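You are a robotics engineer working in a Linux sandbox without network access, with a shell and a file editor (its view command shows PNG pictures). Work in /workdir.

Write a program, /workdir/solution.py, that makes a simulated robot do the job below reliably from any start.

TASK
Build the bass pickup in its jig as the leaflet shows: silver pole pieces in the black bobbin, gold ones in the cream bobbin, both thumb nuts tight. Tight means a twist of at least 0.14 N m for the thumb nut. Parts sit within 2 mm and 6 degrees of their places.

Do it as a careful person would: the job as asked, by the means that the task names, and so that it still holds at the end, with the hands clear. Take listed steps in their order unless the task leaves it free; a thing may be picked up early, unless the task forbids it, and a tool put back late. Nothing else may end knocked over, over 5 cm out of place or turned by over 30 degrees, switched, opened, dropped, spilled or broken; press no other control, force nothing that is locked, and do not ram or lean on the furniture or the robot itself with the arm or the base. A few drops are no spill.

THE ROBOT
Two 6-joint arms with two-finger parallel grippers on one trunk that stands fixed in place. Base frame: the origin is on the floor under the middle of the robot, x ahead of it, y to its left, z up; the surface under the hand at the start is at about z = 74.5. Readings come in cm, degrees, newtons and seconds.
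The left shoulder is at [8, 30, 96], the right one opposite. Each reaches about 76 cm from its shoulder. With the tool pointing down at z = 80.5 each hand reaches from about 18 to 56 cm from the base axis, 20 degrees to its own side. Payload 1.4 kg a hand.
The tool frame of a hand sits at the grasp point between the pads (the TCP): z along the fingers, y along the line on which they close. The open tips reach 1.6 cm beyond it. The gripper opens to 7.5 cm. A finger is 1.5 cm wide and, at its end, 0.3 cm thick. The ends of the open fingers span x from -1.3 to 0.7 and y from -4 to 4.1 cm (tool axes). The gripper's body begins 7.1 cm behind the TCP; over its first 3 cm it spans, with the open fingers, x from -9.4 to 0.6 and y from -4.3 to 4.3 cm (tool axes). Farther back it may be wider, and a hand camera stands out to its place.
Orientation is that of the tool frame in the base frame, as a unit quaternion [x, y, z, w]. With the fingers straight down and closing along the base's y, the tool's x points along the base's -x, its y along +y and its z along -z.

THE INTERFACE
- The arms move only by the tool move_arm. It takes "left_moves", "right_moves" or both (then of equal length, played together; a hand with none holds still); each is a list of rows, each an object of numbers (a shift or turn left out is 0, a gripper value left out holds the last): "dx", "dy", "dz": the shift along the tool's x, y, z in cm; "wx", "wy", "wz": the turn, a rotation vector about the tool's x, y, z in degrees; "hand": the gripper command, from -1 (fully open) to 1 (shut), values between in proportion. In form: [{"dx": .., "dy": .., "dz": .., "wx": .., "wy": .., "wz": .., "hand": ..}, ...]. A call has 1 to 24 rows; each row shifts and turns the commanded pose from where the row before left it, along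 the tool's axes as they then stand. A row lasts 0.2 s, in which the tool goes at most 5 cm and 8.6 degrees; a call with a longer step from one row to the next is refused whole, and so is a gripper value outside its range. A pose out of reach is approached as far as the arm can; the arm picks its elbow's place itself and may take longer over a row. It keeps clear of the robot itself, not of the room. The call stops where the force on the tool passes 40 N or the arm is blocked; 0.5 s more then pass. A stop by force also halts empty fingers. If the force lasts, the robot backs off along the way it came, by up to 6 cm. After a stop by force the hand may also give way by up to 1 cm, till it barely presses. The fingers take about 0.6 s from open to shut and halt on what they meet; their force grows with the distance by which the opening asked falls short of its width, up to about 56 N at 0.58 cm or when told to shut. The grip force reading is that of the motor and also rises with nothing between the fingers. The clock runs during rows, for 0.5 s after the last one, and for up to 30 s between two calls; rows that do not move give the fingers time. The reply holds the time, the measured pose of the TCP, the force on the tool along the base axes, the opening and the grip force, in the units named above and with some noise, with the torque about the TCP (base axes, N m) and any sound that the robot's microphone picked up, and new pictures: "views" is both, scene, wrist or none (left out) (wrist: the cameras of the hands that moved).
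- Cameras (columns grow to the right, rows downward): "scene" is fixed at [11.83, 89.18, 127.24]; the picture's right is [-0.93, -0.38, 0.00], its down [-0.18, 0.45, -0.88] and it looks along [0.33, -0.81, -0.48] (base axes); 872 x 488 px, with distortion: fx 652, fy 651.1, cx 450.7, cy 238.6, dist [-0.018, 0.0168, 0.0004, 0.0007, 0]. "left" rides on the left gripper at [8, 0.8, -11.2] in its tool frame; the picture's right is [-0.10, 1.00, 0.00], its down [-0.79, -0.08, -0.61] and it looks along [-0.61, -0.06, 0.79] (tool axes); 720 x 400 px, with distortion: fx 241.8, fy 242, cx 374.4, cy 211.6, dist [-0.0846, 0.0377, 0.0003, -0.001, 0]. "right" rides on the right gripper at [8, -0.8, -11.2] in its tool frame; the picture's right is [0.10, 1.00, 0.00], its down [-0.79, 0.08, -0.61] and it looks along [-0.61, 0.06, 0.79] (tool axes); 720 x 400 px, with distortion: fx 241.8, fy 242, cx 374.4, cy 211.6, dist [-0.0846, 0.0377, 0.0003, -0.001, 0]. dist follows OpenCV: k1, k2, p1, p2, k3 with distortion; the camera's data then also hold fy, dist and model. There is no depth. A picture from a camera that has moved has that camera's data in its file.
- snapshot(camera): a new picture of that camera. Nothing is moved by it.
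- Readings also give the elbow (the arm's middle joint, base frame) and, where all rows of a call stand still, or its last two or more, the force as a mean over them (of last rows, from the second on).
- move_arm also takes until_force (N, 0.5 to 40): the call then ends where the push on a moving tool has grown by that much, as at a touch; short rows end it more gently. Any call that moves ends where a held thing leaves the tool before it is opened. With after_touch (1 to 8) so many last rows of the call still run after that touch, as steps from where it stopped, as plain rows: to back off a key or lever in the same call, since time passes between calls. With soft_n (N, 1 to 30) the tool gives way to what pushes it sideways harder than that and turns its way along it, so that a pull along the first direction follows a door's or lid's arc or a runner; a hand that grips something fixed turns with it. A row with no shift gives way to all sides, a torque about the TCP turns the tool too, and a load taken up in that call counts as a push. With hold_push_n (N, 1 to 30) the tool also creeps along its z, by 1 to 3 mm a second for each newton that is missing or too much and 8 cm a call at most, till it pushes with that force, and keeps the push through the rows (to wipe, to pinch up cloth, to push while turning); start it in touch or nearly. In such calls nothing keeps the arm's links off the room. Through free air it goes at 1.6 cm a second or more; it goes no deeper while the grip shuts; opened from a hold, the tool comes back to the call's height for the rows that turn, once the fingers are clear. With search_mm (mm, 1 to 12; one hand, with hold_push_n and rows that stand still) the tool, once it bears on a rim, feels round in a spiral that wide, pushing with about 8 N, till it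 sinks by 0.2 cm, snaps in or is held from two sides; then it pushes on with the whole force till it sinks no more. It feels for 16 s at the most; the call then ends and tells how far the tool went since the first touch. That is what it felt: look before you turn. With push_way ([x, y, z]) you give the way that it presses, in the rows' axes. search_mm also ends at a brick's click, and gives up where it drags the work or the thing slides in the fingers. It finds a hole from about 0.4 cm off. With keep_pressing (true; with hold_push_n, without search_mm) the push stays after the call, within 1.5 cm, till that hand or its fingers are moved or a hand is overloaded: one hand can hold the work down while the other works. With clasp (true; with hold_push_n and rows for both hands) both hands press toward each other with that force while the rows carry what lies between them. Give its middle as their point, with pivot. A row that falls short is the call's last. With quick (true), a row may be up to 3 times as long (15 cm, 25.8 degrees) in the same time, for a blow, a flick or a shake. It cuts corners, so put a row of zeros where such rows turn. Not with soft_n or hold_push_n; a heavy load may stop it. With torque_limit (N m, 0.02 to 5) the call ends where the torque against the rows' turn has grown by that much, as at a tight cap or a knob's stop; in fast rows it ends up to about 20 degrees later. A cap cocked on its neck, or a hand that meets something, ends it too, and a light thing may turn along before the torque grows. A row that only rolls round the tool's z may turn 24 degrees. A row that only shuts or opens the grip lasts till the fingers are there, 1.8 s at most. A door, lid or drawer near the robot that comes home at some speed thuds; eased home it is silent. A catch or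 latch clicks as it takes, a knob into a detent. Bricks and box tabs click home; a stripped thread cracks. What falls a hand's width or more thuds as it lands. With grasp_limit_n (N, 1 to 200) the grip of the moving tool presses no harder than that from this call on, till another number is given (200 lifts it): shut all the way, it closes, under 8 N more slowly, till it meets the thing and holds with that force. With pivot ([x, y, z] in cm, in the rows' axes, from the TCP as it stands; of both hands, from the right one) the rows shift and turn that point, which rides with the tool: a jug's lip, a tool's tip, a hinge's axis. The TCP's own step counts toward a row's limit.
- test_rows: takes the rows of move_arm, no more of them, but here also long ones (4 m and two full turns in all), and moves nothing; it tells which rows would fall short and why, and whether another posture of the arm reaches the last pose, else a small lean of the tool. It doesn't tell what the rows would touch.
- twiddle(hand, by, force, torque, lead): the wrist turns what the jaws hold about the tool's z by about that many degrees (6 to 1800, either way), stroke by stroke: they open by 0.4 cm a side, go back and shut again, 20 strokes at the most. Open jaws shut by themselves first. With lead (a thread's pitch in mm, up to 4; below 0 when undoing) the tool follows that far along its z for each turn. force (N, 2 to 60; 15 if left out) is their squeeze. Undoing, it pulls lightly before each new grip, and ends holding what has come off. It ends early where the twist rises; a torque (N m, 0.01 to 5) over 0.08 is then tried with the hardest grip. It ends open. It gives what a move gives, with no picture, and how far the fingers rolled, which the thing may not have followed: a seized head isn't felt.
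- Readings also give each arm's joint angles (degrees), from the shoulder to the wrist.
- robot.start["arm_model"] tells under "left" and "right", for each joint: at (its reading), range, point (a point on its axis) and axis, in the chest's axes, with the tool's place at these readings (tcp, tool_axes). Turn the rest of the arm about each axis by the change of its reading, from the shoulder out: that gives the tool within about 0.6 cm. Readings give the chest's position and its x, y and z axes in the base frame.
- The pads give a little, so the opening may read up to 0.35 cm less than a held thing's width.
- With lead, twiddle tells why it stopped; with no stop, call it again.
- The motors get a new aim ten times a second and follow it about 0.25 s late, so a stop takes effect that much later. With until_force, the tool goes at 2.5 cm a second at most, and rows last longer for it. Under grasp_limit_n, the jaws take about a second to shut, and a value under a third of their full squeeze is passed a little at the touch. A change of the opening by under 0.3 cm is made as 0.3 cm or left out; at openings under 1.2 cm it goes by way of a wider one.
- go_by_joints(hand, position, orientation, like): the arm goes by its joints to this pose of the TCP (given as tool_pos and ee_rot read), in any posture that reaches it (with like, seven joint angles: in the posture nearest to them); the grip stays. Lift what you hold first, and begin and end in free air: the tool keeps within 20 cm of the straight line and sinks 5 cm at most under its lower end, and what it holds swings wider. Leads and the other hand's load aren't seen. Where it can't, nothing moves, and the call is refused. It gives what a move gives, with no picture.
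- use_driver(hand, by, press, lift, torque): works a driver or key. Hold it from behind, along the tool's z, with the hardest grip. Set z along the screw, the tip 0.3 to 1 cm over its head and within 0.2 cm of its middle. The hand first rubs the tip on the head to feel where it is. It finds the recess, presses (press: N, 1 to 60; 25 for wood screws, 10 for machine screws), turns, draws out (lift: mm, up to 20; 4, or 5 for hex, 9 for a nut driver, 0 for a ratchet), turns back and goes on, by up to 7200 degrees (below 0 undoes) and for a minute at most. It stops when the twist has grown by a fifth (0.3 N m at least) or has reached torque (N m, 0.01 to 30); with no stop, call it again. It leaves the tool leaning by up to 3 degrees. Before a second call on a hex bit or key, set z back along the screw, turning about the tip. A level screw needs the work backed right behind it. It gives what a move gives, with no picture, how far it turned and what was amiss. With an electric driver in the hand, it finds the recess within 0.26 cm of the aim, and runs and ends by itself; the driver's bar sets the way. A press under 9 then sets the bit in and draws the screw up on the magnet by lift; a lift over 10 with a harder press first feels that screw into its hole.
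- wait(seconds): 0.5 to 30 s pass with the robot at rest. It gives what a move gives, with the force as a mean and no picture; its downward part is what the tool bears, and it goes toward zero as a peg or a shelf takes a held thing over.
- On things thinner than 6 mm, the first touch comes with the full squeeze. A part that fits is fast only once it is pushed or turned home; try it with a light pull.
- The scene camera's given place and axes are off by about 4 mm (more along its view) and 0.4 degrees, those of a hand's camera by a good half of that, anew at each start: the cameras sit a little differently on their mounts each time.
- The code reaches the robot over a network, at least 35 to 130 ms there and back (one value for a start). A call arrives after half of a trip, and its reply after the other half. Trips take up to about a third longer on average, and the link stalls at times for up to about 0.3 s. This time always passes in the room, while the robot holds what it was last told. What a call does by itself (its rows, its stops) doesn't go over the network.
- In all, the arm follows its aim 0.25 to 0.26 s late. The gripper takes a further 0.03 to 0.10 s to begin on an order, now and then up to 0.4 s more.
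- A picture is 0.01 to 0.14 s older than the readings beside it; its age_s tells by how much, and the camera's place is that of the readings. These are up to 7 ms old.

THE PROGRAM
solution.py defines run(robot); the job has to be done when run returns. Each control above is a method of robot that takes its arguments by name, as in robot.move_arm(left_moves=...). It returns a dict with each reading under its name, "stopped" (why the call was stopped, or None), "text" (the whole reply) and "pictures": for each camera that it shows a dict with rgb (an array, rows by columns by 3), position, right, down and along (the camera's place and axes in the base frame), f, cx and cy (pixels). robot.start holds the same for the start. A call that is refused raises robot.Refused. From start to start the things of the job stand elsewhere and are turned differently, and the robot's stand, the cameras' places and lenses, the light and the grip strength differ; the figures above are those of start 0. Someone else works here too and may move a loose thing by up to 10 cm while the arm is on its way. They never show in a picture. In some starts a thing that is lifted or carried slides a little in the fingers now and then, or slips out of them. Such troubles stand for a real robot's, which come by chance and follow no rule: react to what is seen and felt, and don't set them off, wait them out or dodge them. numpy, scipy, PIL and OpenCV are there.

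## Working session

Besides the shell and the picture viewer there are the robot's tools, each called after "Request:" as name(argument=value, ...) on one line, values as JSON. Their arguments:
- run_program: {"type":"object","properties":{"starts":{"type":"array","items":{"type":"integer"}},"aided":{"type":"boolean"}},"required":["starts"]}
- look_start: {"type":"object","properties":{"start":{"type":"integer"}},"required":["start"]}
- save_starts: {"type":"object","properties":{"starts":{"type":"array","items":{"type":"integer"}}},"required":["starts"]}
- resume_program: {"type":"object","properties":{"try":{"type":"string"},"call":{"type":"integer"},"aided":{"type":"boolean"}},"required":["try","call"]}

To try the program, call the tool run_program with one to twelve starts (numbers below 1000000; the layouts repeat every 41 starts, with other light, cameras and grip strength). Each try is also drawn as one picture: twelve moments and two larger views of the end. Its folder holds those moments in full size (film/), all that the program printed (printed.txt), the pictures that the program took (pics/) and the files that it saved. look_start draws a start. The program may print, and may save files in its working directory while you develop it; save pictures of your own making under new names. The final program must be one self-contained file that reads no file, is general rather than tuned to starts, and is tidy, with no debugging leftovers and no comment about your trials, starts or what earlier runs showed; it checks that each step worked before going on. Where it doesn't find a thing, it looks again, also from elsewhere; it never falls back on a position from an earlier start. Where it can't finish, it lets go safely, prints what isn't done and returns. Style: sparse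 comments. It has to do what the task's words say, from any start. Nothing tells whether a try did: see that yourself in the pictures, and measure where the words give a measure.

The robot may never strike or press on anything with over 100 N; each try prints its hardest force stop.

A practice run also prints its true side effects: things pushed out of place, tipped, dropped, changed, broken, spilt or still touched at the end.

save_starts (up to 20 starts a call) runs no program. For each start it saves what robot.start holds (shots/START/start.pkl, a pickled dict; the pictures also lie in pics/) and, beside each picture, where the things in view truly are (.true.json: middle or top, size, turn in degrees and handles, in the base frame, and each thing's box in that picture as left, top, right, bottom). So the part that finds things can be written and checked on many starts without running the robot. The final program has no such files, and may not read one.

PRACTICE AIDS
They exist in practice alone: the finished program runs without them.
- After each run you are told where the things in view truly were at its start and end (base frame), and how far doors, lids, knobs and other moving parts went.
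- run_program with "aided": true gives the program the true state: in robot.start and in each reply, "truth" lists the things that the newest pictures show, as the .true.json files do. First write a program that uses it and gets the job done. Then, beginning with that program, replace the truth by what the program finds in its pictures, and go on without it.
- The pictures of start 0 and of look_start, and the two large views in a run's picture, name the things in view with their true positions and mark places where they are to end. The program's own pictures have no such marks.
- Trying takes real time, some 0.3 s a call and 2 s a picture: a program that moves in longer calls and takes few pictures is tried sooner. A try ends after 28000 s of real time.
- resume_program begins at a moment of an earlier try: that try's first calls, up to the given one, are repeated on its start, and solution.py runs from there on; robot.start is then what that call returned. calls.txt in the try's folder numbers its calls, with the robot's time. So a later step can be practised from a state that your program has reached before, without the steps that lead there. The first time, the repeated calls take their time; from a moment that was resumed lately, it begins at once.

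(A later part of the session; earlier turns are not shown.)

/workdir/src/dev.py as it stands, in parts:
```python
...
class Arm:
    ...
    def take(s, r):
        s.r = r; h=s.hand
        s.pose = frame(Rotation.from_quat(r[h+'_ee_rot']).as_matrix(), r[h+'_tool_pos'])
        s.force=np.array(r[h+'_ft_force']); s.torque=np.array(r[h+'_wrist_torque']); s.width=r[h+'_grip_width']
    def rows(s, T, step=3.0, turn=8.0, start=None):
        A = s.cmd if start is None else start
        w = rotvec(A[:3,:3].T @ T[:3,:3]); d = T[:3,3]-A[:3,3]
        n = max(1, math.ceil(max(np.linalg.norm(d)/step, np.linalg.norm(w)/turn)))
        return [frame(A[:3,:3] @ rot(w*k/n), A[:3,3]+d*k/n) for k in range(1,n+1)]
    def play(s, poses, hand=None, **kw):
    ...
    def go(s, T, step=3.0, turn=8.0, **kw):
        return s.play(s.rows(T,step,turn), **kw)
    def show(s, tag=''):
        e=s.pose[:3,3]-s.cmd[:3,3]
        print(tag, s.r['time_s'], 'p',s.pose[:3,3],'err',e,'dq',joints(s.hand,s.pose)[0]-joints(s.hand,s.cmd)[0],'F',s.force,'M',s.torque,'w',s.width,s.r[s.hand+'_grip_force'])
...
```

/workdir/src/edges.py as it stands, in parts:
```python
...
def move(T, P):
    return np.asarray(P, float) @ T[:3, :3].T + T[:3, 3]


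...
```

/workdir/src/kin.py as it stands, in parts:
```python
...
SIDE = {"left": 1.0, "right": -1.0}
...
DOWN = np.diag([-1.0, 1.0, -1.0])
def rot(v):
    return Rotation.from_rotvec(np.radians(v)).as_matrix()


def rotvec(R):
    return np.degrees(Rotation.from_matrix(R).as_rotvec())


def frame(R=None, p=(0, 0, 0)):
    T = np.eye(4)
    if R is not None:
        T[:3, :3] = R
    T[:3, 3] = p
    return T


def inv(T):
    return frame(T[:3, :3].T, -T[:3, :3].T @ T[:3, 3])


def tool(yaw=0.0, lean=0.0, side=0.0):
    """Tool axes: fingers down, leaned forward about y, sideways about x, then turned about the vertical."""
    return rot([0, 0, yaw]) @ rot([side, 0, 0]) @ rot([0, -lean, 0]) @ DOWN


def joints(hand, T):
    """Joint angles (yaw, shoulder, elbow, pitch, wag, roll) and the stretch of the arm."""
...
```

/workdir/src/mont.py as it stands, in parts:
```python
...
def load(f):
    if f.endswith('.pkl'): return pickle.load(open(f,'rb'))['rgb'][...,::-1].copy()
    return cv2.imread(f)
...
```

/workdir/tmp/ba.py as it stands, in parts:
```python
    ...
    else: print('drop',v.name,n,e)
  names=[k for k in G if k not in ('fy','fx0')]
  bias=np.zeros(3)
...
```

View /workdir/tmp/m.png

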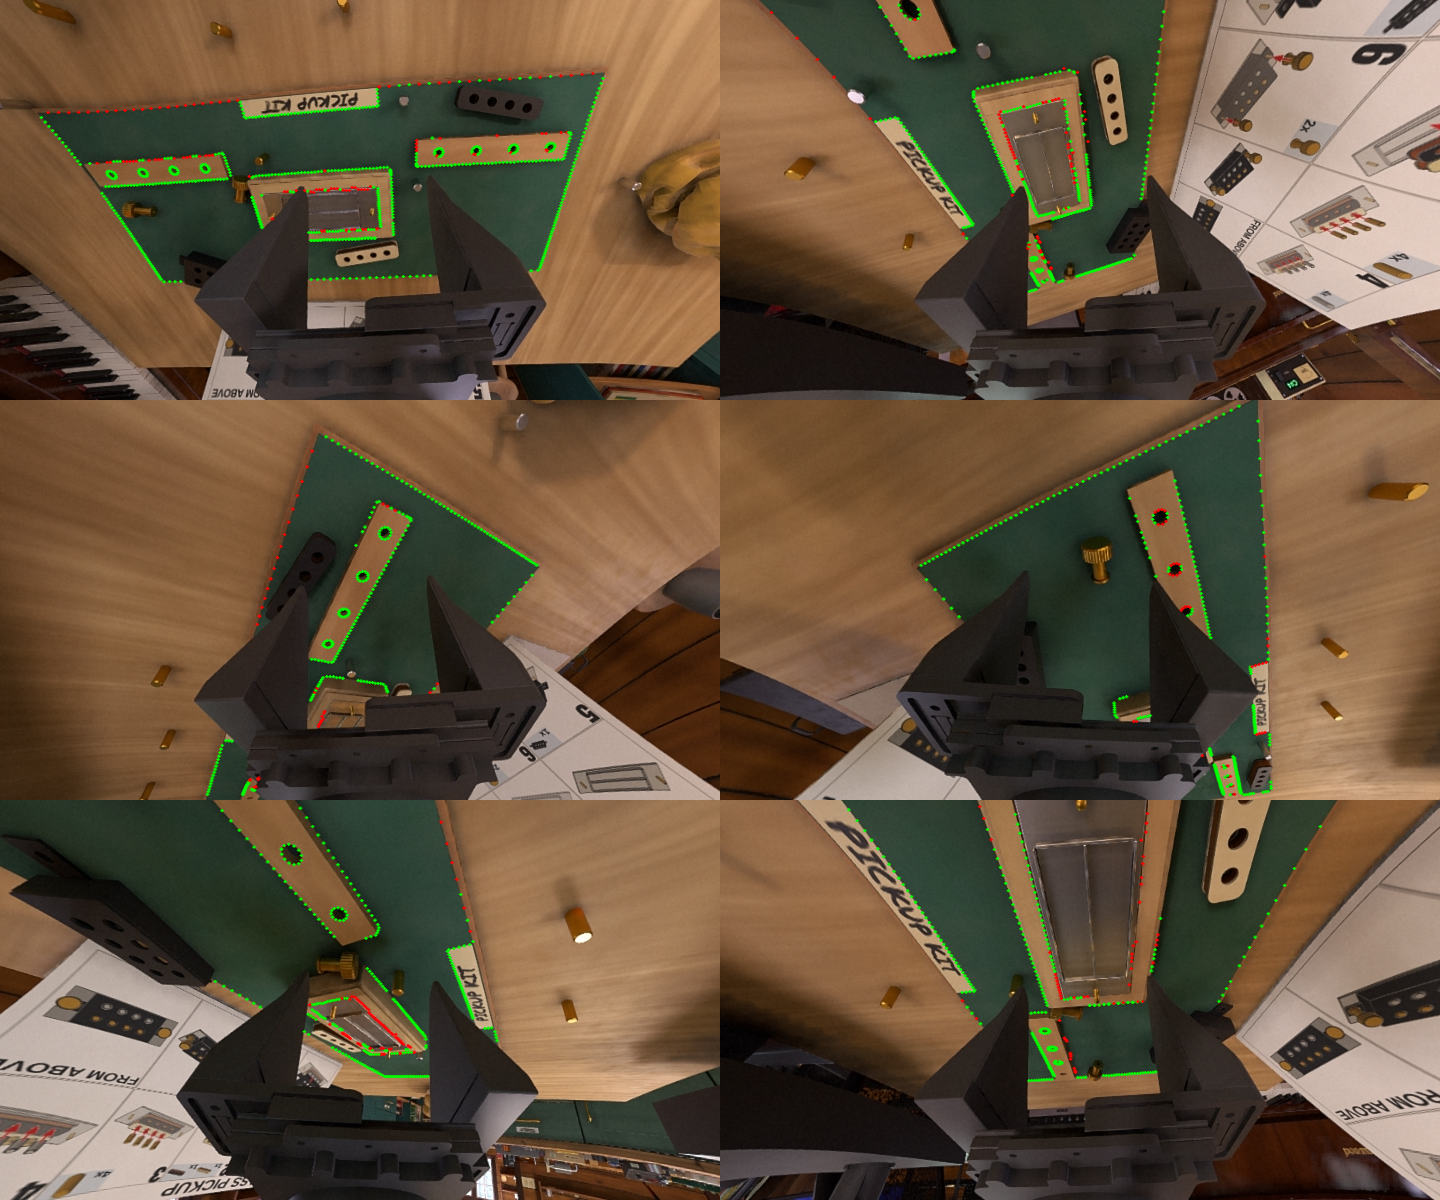

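```bash
cd /workdir; sed -i "s/^G=dict.*/G=dict(fx0=-13.1,fx1=13.1,fy=30.6,lx0=-13.1,lx1=-11.3,ly=7.5,rx0=-7.5,rx1=-4.5,ry0=11.5,ry1=28.5,rz=76.2,hx=-6.0,h0=14.0,hp=4.2,hr=.53,jx=4.4,jy=8.5,jz=77.4,jr=.2,kx=4.05,ky=8.15,kz=77.7,px=2.83,py=6.93,pz=77.7)/; s/not in ('fy','fx0')/not in ('hp','hx','kz')/" tmp/ba.py; python3 tmp/ba.py | tail -2
cat >> src/kin.py <<'E'


def forward(hand, q, links=False):
    """The tool's pose at joint angles q."""
    a, shoulder, elbow, wrist, wag, roll = q
    T = frame(rot([0, 0, a]), (6.0, 30.0 * SIDE[hand], 96.0))
    chain = [T]
    for p, w in (((2, 0, 0), (0, shoulder, 0)), ((0, 0, 26.4), (0, elbow - 90, 0)), ((24.5, 0, 6), (0, wrist - 90, 0)),
                 ((0, 0, -7.4), (wag, 0, 0)), ((0, 0, 0), (0, 0, roll))):
        T = T @ frame(rot(w), p)
        chain.append(T)
    T = T @ frame(DOWN, (-4.4, 0, -16.63))
    return (T, chain) if links else T
E
cat > tmp/err.py <<'E'
import sys; sys.path.insert(0,'/workdir/src')
from edges import *
import pickle
from scipy.optimize import least_squares
np.set_printoptions(precision=2,suppress=True,linewidth=200)
G,V=pickle.load(open('tmp/ba.pkl','rb'))
B=frame(None,(49.5,10,0))
for hand in SIDE:
    D=[(n,T,T0,p) for n,T,T0,p in V if p['hand']==hand]
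    C=inv(D[0][3]['pose'])@B@D[0][2]
    print(hand,C[:3,3],np.abs(forward(hand,joints(hand,D[0][3]['pose'])[0])-D[0][3]['pose']).max())
    for n,T,T0,p in D:
        q=joints(hand,p['pose'])[0]; Tt=B@T@inv(C)
        qt=joints(hand,Tt)[0]
        print(n,'q',q.round(0),'dq',qt-q,'dp',Tt[:3,3]-p['pose'][:3,3],'lag',(q-joints(hand,p['cmd'])[0]).round(1) if n[:3]=='007' else '')
E
python3 tmp/err.py
```

```text
4 0.1338007559994311 [-0.009 -0.201 -0.143]
{'fx0': -13.095, 'fx1': 13.078, 'fy': 30.579, 'lx0': -13.018, 'lx1': -11.186, 'ly': 7.514, 'rx0': -7.489, 'rx1': -4.499, 'ry0': 11.514, 'ry1': 28.518, 'rz': 76.205, 'hx': -6.0, 'h0': 13.998, 'hp': 4.2, 'hr': 0.516, 'jx': 4.411, 'jy': 8.524, 'jz': 77.458, 'jr': 0.281, 'kx': 4.016, 'ky': 8.031, 'kz': 77.7, 'px': 2.86, 'py': 6.968, 'pz': 77.678}
left [  7.7    0.81 -11.17] 1.4210854715202004e-14
006v00 q [-14.  32.  76.  71.  -0.  13.] dq [ 1.1  -2.62  3.89 -2.94 -0.8   0.42] dp [-0.25  0.51 -0.04] lag 
006v01 q [-17.  48.  55.  88.  -3.  16.] dq [ 0.95 -3.38  5.78 -4.38 -0.45  0.6 ] dp [-0.09  0.51 -0.19] lag 
006v02 q [-17.  50.  55.  88.  -4.  17.] dq [ 0.94 -3.47  5.92 -4.5  -0.43  0.72] dp [-0.09  0.5  -0.18] lag 
006v03 q [-18.  37.  73.  56.   4.  18.] dq [ 0.92 -2.72  4.66 -3.48 -0.93  0.52] dp [-0.32  0.52 -0.06] lag 
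006v04 q [-22.  28.  91.  29.  12.  18.] dq [ 0.83 -2.34  4.04 -3.22 -1.01  0.52] dp [-0.4   0.55 -0.02] lag 
006v05 q [-22.  29.  92.  24.  12.  18.] dq [ 0.6  -2.23  3.88 -3.24 -0.91  0.5 ] dp [-0.41  0.39  0.06] lag 
006v06 q [-21.  29.  93.  25.  -1. -20.] dq [ 0.87 -1.57  2.66 -2.54 -1.15  0.34] dp [-0.09  0.44  0.11] lag 
006v07 q [-21.  32.  85.  45.  -4. -69.] dq [ 0.98 -0.74  0.92 -1.48 -1.26  0.62] dp [0.29 0.34 0.19] lag 
006v08 q [-26.  41.  72.  60.  24. -63.] dq [ 0.94 -0.75  0.78 -1.5  -1.26  0.43] dp [ 0.28  0.33 -0.  ] lag 
006v09 q [-21.  31.  88.  36.  22.  57.] dq [ 0.23 -2.37  4.4  -3.36 -0.62  0.82] dp [-0.59  0.19 -0.14] lag 
006v12 q [ 3. 20. 99. 45. -0. -3.] dq [ 1.23 -2.12  2.98 -2.65 -1.16  0.1 ] dp [-0.29  0.44  0.04] lag 
006v13 q [  6.  21. 112.  31.  -1.  -6.] dq [ 1.4  -1.74  2.5  -2.55 -1.31 -0.04] dp [-0.22  0.48  0.08] lag 
006v14 q [ 6. 41. 80. 73.  1. -5.] dq [ 1.58 -2.22  3.38 -3.5  -1.01 -0.01] dp [-0.1   0.63 -0.22] lag 
006v15 q [ -4.  23. 112.  36.   9. -55.] dq [ 1.57 -1.17  1.31 -2.04 -1.66 -0.03] dp [0.14 0.5  0.04] lag 
006v16 q [ -2.   9. 108.  49.   1.   2.] dq [ 1.38 -2.27  2.71 -2.22 -1.3  -0.22] dp [-0.32  0.42  0.02] lag 
006v17 q [-22.  13. 130.  22.   5.  21.] dq [ 1.16 -2.14  3.08 -2.73 -0.98  0.28] dp [-0.32  0.44 -0.02] lag 
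006v18 q [ 10. -12. 121.  56.  -2.  -9.] dq [ 2.25 -2.29  1.95 -1.52 -1.63 -0.87] dp [-0.3   0.47 -0.01] lag 
007v00 q [-26.  40.  69.  58.   6.  25.] dq [ 0.68 -2.92  5.1  -3.72 -0.68  0.62] dp [-0.3   0.48 -0.06] lag [ 0.4 -1.   0.9  0.5 -1.  -0.5]
007v01 q [-24.  61.  46.  63.   4.  24.] dq [ 0.49 -4.04  8.   -5.47 -0.57  0.67] dp [-0.32  0.38 -0.12] lag [-0.1 -1.3  1.1 -0.5  0.4  0.3]
007v02 q [-26.  44.  80.  34.  10.  24.] dq [ 0.77 -2.24  4.5  -3.73 -0.82  0.56] dp [-0.29  0.56 -0.09] lag [ 0.2  0.9 -0.6  0.3 -0.5 -0.3]
007v03 q [-26.  48.  73.  39.  -4. -13.] dq [ 0.83 -1.61  3.18 -2.81 -0.98  0.35] dp [-0.01  0.46 -0.02] lag [-0.3 -1.   0.8 -0.7  0.9  0.6]
007v04 q [-28.  51.  66.  55. -13. -61.] dq [ 1.   -0.74  1.65 -2.14 -0.92  0.6 ] dp [ 0.41  0.41 -0.09] lag [ 0.2 -0.8  0.4 -0.4  0.6  0.5]
007v05 q [-27.  52.  66.  59.  -5. -63.] dq [ 0.74 -0.69  1.44 -2.12 -1.09  0.61] dp [ 0.33  0.13 -0.12] lag [-0.2 -0.7 -0.6  0.  -0.6  0.3]
007v06 q [-25.  52.  66.  50.  16.  53.] dq [ 0.28 -3.02  5.94 -4.36 -0.64  0.84] dp [-0.51  0.25 -0.11] lag [-0.  -0.4  0.6 -0.5 -0.4 -0.1]
007v07 q [-18.  59.  55.  42.   8.  17.] dq [ 0.64 -3.13  6.33 -4.68 -0.89  0.55] dp [-0.33  0.44 -0.01] lag [-0.1 -1.2  1.1  0.1  0.8  0.4]
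007v08 q [-17.  58.  57.  41.  -9. -21.] dq [ 0.79 -1.77  3.76 -3.16 -0.97  0.47] dp [-0.02  0.46 -0.02] lag [-0.2 -0.1  0.4 -0.3  0.5  0.6]
007v09 q [-1. 40. 94. 46. -0.  1.] dq [ 1.16 -1.8   3.13 -3.23 -1.12 -0.06] dp [-0.14  0.41 -0.11] lag [-0.3  0.9 -0.2 -0.3 -0.4 -0.1]
007v10 q [ -1.  20. 127.  10.   0.   1.] dq [ 1.44 -1.51  2.56 -2.8  -1.58 -0.14] dp [-0.24  0.43  0.08] lag [-0.1  1.  -0.9  1.1 -0.5 -0.2]
007v11 q [  1.  21. 123.  32. -24. -79.] dq [ 1.13 -0.28  0.42 -1.42 -1.3   0.12] dp [0.42 0.26 0.1 ] lag [-0.1 -0.9  0.9 -0.9  0.5  0.6]
007v12 q [ 15.  38. 100.  47.  -9.  54.] dq [ 0.7  -2.18  3.44 -3.04 -0.88  0.44] dp [-0.32  0.07  0.12] lag [-0.3 -0.8  0.5 -0.4 -0.4  0.1]
007v13 q [-21.  17. 134.  -4.  11.  18.] dq [ 1.24 -1.58  3.01 -3.26 -1.4   0.02] dp [-0.31  0.5   0.06] lag [ 0.   1.  -0.8  1.  -0.1  1. ]
007v14 q [-4. 43. 77. 59.  0.  4.] dq [ 1.   -2.39  3.94 -3.41 -0.87  0.29] dp [-0.2   0.43 -0.03] lag [-0.2 -0.8  0.5 -0.5  0.4  0.5]
007v15 q [ -2.   8. 118.  54.   0.   2.] dq [ 1.51 -2.05  2.3  -2.14 -1.02 -0.35] dp [-0.17  0.39 -0.11] lag [-0.4  0.6 -0.5 -0.3  0.5  0.7]
right [  7.89  -0.69 -11.2 ] 2.220446049250313e-16
006v19 q [ 14.  28.  82.  69.  -0. -14.] dq [ 0.89  4.06 -5.65  4.94 -3.25  0.51] dp [ 0.38 -0.35  0.02] lag 
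006v20 q [19. 46. 75. 49. -0.  0.] dq [ 0.87  4.09 -6.97  6.5  -3.19  0.48] dp [ 0.16 -0.24 -0.09] lag 
006v21 q [22. 56. 60. 63.  0. 37.] dq [ 0.94  5.15 -9.2   7.66 -3.2   0.45] dp [ 0.2  -0.14  0.15] lag 
006v22 q [21. 70. 34. 83.  1.  7.] dq [  0.77   8.46 -16.16  11.08  -3.47   0.4 ] dp [-0.34 -0.6   0.12] lag 
006v23 q [26. 50. 70. 29. 10. 17.] dq [ 0.79  4.   -6.73  6.56 -3.33  0.62] dp [ 0.04 -0.25 -0.89] lag 
006v24 q [25. 47. 68. 43.  9. 20.] dq [ 1.08  4.38 -7.21  6.78 -3.03  0.56] dp [-0.11 -0.01 -0.62] lag 
006v25 q [22. 53. 61. 38. 34. 58.] dq [ 1.19  4.33 -7.75  7.37 -3.35  0.43] dp [-0.19  0.16 -0.99] lag 
006v26 q [ 39.  29. 102.  21.   7.  16.] dq [ 0.24  3.   -4.28  5.2  -2.93  1.31] dp [ 0.38 -0.67 -0.66] lag 
006v27 q [ 39.  32. 103.  15.   7.  16.] dq [ 0.19  2.73 -4.35  5.4  -2.88  1.28] dp [ 0.42 -0.66 -0.57] lag 
006v28 q [45. 30. 98. 24.  4. 10.] dq [ 0.05  2.84 -3.99  4.93 -2.88  1.46] dp [ 0.5  -0.79 -0.65] lag 
007v16 q [27. 59. 39. 81. -1. -6.] dq [  0.32   7.14 -13.14   9.6   -3.18   0.78] dp [-0.02 -0.82  0.01] lag [-0.1 -1.5  1.4 -1.2 -0.5  0.5]
007v17 q [20. 58. 62. 51. -1. -1.] dq [ 1.11  5.41 -9.67  8.17 -3.13  0.59] dp [ 0.01 -0.01 -0.23] lag [ 0.4  1.   0.1  0.1 -0.6 -0.6]
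007v18 q [21. 47. 83. 36. 12. 37.] dq [ 1.    3.67 -6.18  6.43 -3.41  0.46] dp [ 0.01 -0.23 -0.42] lag [-0.2  1.3 -0.6  0.5 -0.4 -0.4]
007v21 q [21. 72. 30. 51. 14. 25.] dq [  0.7    8.28 -16.14  12.    -3.49   0.3 ] dp [-0.88 -0.68 -0.82] lag [ 0.6 -0.5 -0.5  0.1 -0.6 -0.6]
007v23 q [37. 64. 45. 55. -2. -8.] dq [  0.24   6.35 -11.98   9.44  -3.21   1.01] dp [ 0.17 -0.86 -0.29] lag [-0.1 -1.3  1.  -0.8 -0.6 -0.6]
007v24 q [39. 63. 50. 56.  9. 39.] dq [ 0.43  5.35 -9.74  8.38 -3.48  1.06] dp [ 0.13 -0.81 -0.31] lag [-0.2  1.7 -0.8  0.1 -0.7 -0.5]
007v25 q [43. 64. 42. 44. -1. -2.] dq [  0.03   5.65 -10.66   8.87  -2.75   1.25] dp [ 0.16 -1.02 -0.67] lag [-0.3 -0.3 -0.4  0.4  0.7  0.7]
007v26 q [41. 65. 38. 49. 13. 25.] dq [ 0.54  4.82 -8.95  8.21 -3.4   0.83] dp [-0.3  -0.93 -0.8 ] lag [ 0.3 -1.   1.  -0.7 -0.7 -0.3]
```

```bash
cd /workdir; cat > tmp/err2.py <<'E'
import sys; sys.path.insert(0,'/workdir/src')
from edges import *
import pickle
from scipy.optimize import least_squares
np.set_printoptions(precision=2,suppress=True,linewidth=200)
G,V=pickle.load(open('tmp/ba.pkl','rb'))
B=frame(None,(49.5,10,0))
AX=[2,1,1,1,0,2]
def grav(hand,q):
    T,ch=forward(hand,q,True)
    pts=[(ch[1][:3,3]+ch[2][:3,3])/2,(ch[2][:3,3]+ch[3][:3,3])/2,ch[4][:3,3],move(T,[-4.4,0,-11])]; ms=[1.3,1.0,.7,.9]; first=[1,2,3,5]
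    tau=np.zeros(6)
    for j in range(6):
        for p,m,f in zip(pts,ms,first):
            if j<=f: tau[j]+=np.cross(p-ch[j][:3,3],[0,0,-9.81*m])@ch[j][:3,AX[j]]/100
    return tau
for hand in SIDE:
    D=[(n,T,T0,p) for n,T,T0,p in V if p['hand']==hand]
    C=inv(D[0][3]['pose'])@B@D[0][2]
    Q=[joints(hand,p['pose'])[0] for n,T,T0,p in D]; TAU=[grav(hand,q) for q in Q]; TT=[B@T@inv(C) for n,T,T0,p in D]
    for mode in ('E','Eq','Eqg'):
        def res(x,raw=False):
            out=[]
            for q,tau,Tt in zip(Q,TAU,TT):
                T=forward(hand,q+x[6:12]*('q' in mode)+x[12:18]*tau*('g' in mode))@frame(rot(x[:3]),x[3:6])
                out.append(np.r_[(Tt[:3,3]-T[:3,3])*10,rotvec(Tt[:3,:3]@T[:3,:3].T)*3])
            return np.array(out) if raw else np.r_[np.ravel(out),x*.1]
        r=least_squares(res,np.zeros(18),loss='soft_l1'); e=res(r.x,True)
        print(hand,mode,r.x,'rms mm,deg',np.sqrt((e**2).mean(0))/[1,1,1,3,3,3])
    for (n,*_),x,q in zip(D,e,Q): print(n,x/[1,1,1,3,3,3],q.round()) if hand=='left' else 0
E
python3 tmp/err2.py
```

```text
left E [ 0.87 -1.43 -1.34  0.25  0.44 -0.06  0.    0.    0.    0.    0.    0.    0.    0.    0.    0.    0.    0.  ] rms mm,deg [0.98 0.77 1.37 0.44 0.86 0.19]
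left Eq [ 0.07 -0.59 -0.52  0.28  0.53 -0.27  0.29 -0.57  1.5  -1.94 -0.82  0.48  0.    0.    0.    0.    0.    0.  ] rms mm,deg [1.47 0.94 1.02 0.19 0.31 0.17]
left Eqg [ 0.13 -0.54 -0.54  0.24  0.5   0.17  0.27 -2.47  1.43 -1.65 -0.71  0.5   0.    0.12  0.04  0.64  1.53  0.  ] rms mm,deg [0.86 0.9  0.67 0.18 0.21 0.17]
006v00 [-0.39  1.01  0.29 -0.03  0.26  0.2 ] [-14.  32.  76.  71.  -0.  13.]
006v01 [-0.21  1.31 -0.81  0.09 -0.08  0.19] [-17.  48.  55.  88.  -3.  16.]
006v02 [-0.27  1.25 -0.63  0.08 -0.13  0.29] [-17.  50.  55.  88.  -4.  17.]
006v03 [-0.58  0.73 -0.13 -0.07  0.06  0.13] [-18.  37.  73.  56.   4.  18.]
006v04 [-0.22  0.14  0.35 -0.   -0.12  0.11] [-22.  28.  91.  29.  12.  18.]
006v05 [-0.25 -1.57  1.11  0.05 -0.27 -0.09] [-22.  29.  92.  24.  12.  18.]
006v06 [-0.43 -1.44  0.48  0.17 -0.35 -0.07] [-21.  29.  93.  25.  -1. -20.]
006v07 [-0.68  0.47  0.16 -0.01 -0.32  0.3 ] [-21.  32.  85.  45.  -4. -69.]
006v08 [-0.99  0.43 -0.59  0.33 -0.15  0.21] [-26.  41.  72.  60.  24. -63.]
006v09 [-0.29 -0.55 -0.3  -0.01  0.   -0.11] [-21.  31.  88.  36.  22.  57.]
006v12 [ 0.43  0.27  0.49 -0.01 -0.05 -0.04] [ 3. 20. 99. 45. -0. -3.]
006v13 [ 1.06  0.76  0.38 -0.07 -0.04 -0.04] [  6.  21. 112.  31.  -1.  -6.]
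006v14 [ 0.49  2.15 -0.78 -0.3  -0.27  0.3 ] [ 6. 41. 80. 73.  1. -5.]
006v15 [-0.21  0.93 -1.01 -0.12 -0.13  0.23] [ -4.  23. 112.  36.   9. -55.]
006v16 [ 0.34  0.23  0.7  -0.08  0.2  -0.23] [ -2.   9. 108.  49.   1.   2.]
006v17 [-0.    0.32 -0.57  0.05  0.32  0.13] [-22.  13. 130.  22.   5.  21.]
006v18 [ 0.21  1.28  1.96 -0.2   0.27 -0.08] [ 10. -12. 121.  56.  -2.  -9.]
007v00 [-0.65  0.26 -0.07  0.07 -0.04  0.05] [-26.  40.  69.  58.   6.  25.]
007v01 [-2.14 -0.41 -0.14  0.09 -0.18 -0.08] [-24.  61.  46.  63.   4.  24.]
007v02 [-0.04  0.64 -0.5   0.02 -0.1   0.11] [-26.  44.  80.  34.  10.  24.]
007v03 [-0.93 -0.85  0.21  0.15 -0.12 -0.15] [-26.  48.  73.  39.  -4. -13.]
007v04 [-1.11  1.72 -0.52  0.1  -0.3   0.3 ] [-28.  51.  66.  55. -13. -61.]
007v05 [-2.05 -0.91 -0.74  0.02 -0.26  0.04] [-27.  52.  66.  59.  -5. -63.]
007v06 [-1.16 -0.18 -0.26 -0.1  -0.06 -0.09] [-25.  52.  66.  50.  16.  53.]
007v07 [-1.2  -0.55  1.26 -0.04 -0.35 -0.05] [-18.  59.  55.  42.   8.  17.]
007v08 [-1.53 -0.81  0.82  0.13 -0.3  -0.1 ] [-17.  58.  57.  41.  -9. -21.]
007v09 [ 0.61 -0.06 -1.08 -0.28  0.01 -0.23] [-1. 40. 94. 46. -0.  1.]
007v10 [ 0.98  0.18 -0.3  -0.17  0.01 -0.23] [ -1.  20. 127.  10.   0.   1.]
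007v11 [-0.05 -0.03 -0.01 -0.24 -0.08  0.01] [  1.  21. 123.  32. -24. -79.]
007v12 [ 0.98  1.55  0.   -0.68 -0.12 -0.19] [ 15.  38. 100.  47.  -9.  54.]
007v13 [ 0.63  0.39 -0.56  0.    0.06 -0.11] [-21.  17. 134.  -4.  11.  18.]
007v14 [-0.08  0.07  0.21 -0.04 -0.09 -0.03] [-4. 43. 77. 59.  0.  4.]
007v15 [ 0.98  0.26  0.24 -0.14  0.46 -0.16] [ -2.   8. 118.  54.   0.   2.]
right E [ 2.01  4.24 -1.24  0.54 -0.4   0.26  0.    0.    0.    0.    0.    0.    0.    0.    0.    0.    0.    0.  ] rms mm,deg [4.39 3.48 2.63 0.7  1.62 0.32]
right Eq [-0.48  0.06 -0.34 -0.51 -0.12 -0.32  0.7   2.78 -3.58  4.44 -3.67  0.35  0.    0.    0.    0.    0.    0.  ] rms mm,deg [1.65 3.39 1.9  0.14 0.2  0.2 ]
right Eqg [-0.47  0.32 -0.36 -0.36 -0.09 -0.25  0.65  4.68 -7.27  4.29 -3.65  0.37 -0.   -0.16  0.65  0.1  -2.01  0.  ] rms mm,deg [1.59 3.28 0.57 0.2  0.22 0.2 ]
```

```bash
cd /workdir; cat > solution.py <<'E'
import sys
sys.path.insert(0,'/workdir/src')
from dev import *
def run(robot):
    log=open('log.txt','w'); out=sys.stdout; sys.stdout=log
    a=Arm(robot,'left'); rec=[]
    for T in (frame(tool(0,0),(44,22,84)),frame(tool(-20,30),(58,8,85))):
        a.go(T); q0=joints('left',T)[0]; sg=np.array([1,1,-1,1,1,1])
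        x=0
        for s in [.2]*9+[-.2]*18+[.2]*12:
            x+=s; a.play([forward('left',q0+sg*x)]); q=joints('left',a.pose)[0]
            print('%5.2f'%x,sg*(q-q0),a.force,a.torque)
        for amp in (2.0,1.5):
          for dq in ([1,0,0,0,0,0],[0,1,1,-1,1,1],[0,-1,1,1,0,0]):
            q1=q0+np.array(dq)*.7
            b=np.array([.3,1,.8,.6,.55,.55])*sg
            a.play([forward('left',q1+b*k) for k in np.linspace(amp,.5,10)*np.array([1,-1]*5)]+[forward('left',q1)]); a.show('dither')
    a.go(frame(tool(0,0),(35,25,80))); a.show('pre')
    r=a.play(a.rows(frame(tool(0,0),(35,25,72)),.5),until_force=4); print(r['text']); a.show('touch')
    for k in range(3): a.take(robot.move_arm(left_moves=[{}])); a.show('zero')
    a.go(frame(tool(0,0),(35,25,80))); a.show('up')
    a.go(frame(tool(0,0),(35,25,77)),.5); a.show('down')
    for z in (76.5,76,75.5,75,74.5,74,73,72): a.go(frame(tool(0,0),(35,25,z))); a.show(f'z{z}')
    a.go(frame(tool(0,0),(35,25,82))); a.show('up')
    r=robot.test_rows(left_moves=[{'dx':-40}]); print(r)
    T=frame(tool(0,0),(40,22,86))
    r=robot.go_by_joints(hand='left',position=list(T[:3,3]),orientation=list(Rotation.from_matrix(T[:3,:3]).as_quat())); a.cmd=T; a.take(r); a.show('byj'); print(r['text'][:200])
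    a.go(frame(tool(0,0),(40,22,88))); a.show('up')
    for h in (0.5,.6,.65,.7,.74,.8,.9,1,.7,.6,-1): a.play([a.cmd],hand=h); a.show(f'hand {h}')
    sys.stdout=out
E
```

```text
(no output)
```

Request:
run_program(starts=[0])

```text
start 0: the program ran to its end; ended at 133 s after 122 calls; force stops 0; side effects: none; picture: runs/008_start0/film.png
truly, at the start (base frame, cm): wound bobbin middle [38.6, 30.0, 76.0], turned 79.0 degrees; pole piece middle [47.1, 21.5, 76.5], turned -180.0 degrees; pole piece middle [35.7, -21.8, 75.6], turned 71.0 degrees; pole piece middle [48.8, 47.9, 75.6], turned 6.0 degrees; pole piece middle [37.8, 20.1, 76.5], turned 158.0 degrees; wound bobbin middle [57.3, 14.7, 76.0], turned 99.0 degrees; pole piece middle [28.6, -11.8, 75.6], turned -88.0 degrees; pole piece middle [30.2, 2.8, 75.6], turned -21.0 degrees; pole piece middle [42.8, 3.8, 76.5], turned 109.0 degrees; pole piece middle [29.2, 14.9, 75.6], turned -11.0 degrees; bass pickup cover middle [60.7, -8.7, 76.4], turned -115.0 degrees; thumb nut middle [48.6, -15.4, 76.4], turned -23.0 degrees; thumb nut middle [46.4, -0.1, 76.5], turned 63.0 degrees; pickup baseplate middle [49.5, 10.0, 78.2], turned -90.0 degrees; pickup kit board middle [49.5, 10.0, 76.1], turned -90.0 degrees; yellow band t-shirt middle [51.2, 60.8, 78.0], its own corners (two of the hem, then the upper outer ends) [[55.4, 63.4, 74.6], [51.5, 59.7, 74.6], [39.9, 63.5, 74.6], [48.2, 64.4, 74.6]], the middle of its top edge [48.1, 62.9, 80.3], 16% lying open
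truly, at the end (base frame, cm): wound bobbin middle [38.6, 30.0, 76.0], turned 79.0 degrees; pole piece middle [47.1, 21.5, 76.5], turned -180.0 degrees; pole piece middle [35.7, -21.8, 75.6], turned 71.0 degrees; pole piece middle [48.8, 47.9, 75.6], turned 6.0 degrees; pole piece middle [37.8, 20.1, 76.5], turned 158.0 degrees; wound bobbin middle [57.3, 14.7, 76.0], turned 99.0 degrees; pole piece middle [28.6, -11.8, 75.6], turned -88.0 degrees; pole piece middle [30.2, 2.8, 75.6], turned -21.0 degrees; pole piece middle [42.8, 3.8, 76.5], turned 109.0 degrees; pole piece middle [29.2, 14.9, 75.6], turned -11.0 degrees; bass pickup cover middle [60.7, -8.7, 76.4], turned -115.0 degrees; thumb nut middle [48.6, -15.4, 76.4], turned -23.0 degrees; thumb nut middle [46.6, 0.0, 76.4], turned 31.0 degrees; pickup baseplate middle [49.5, 10.0, 78.2], turned -90.0 degrees; pickup kit board middle [49.5, 10.0, 76.1], turned -90.0 degrees; pickup leaflet middle [78.0, 10.0, 87.8], turned -90.0 degrees
```

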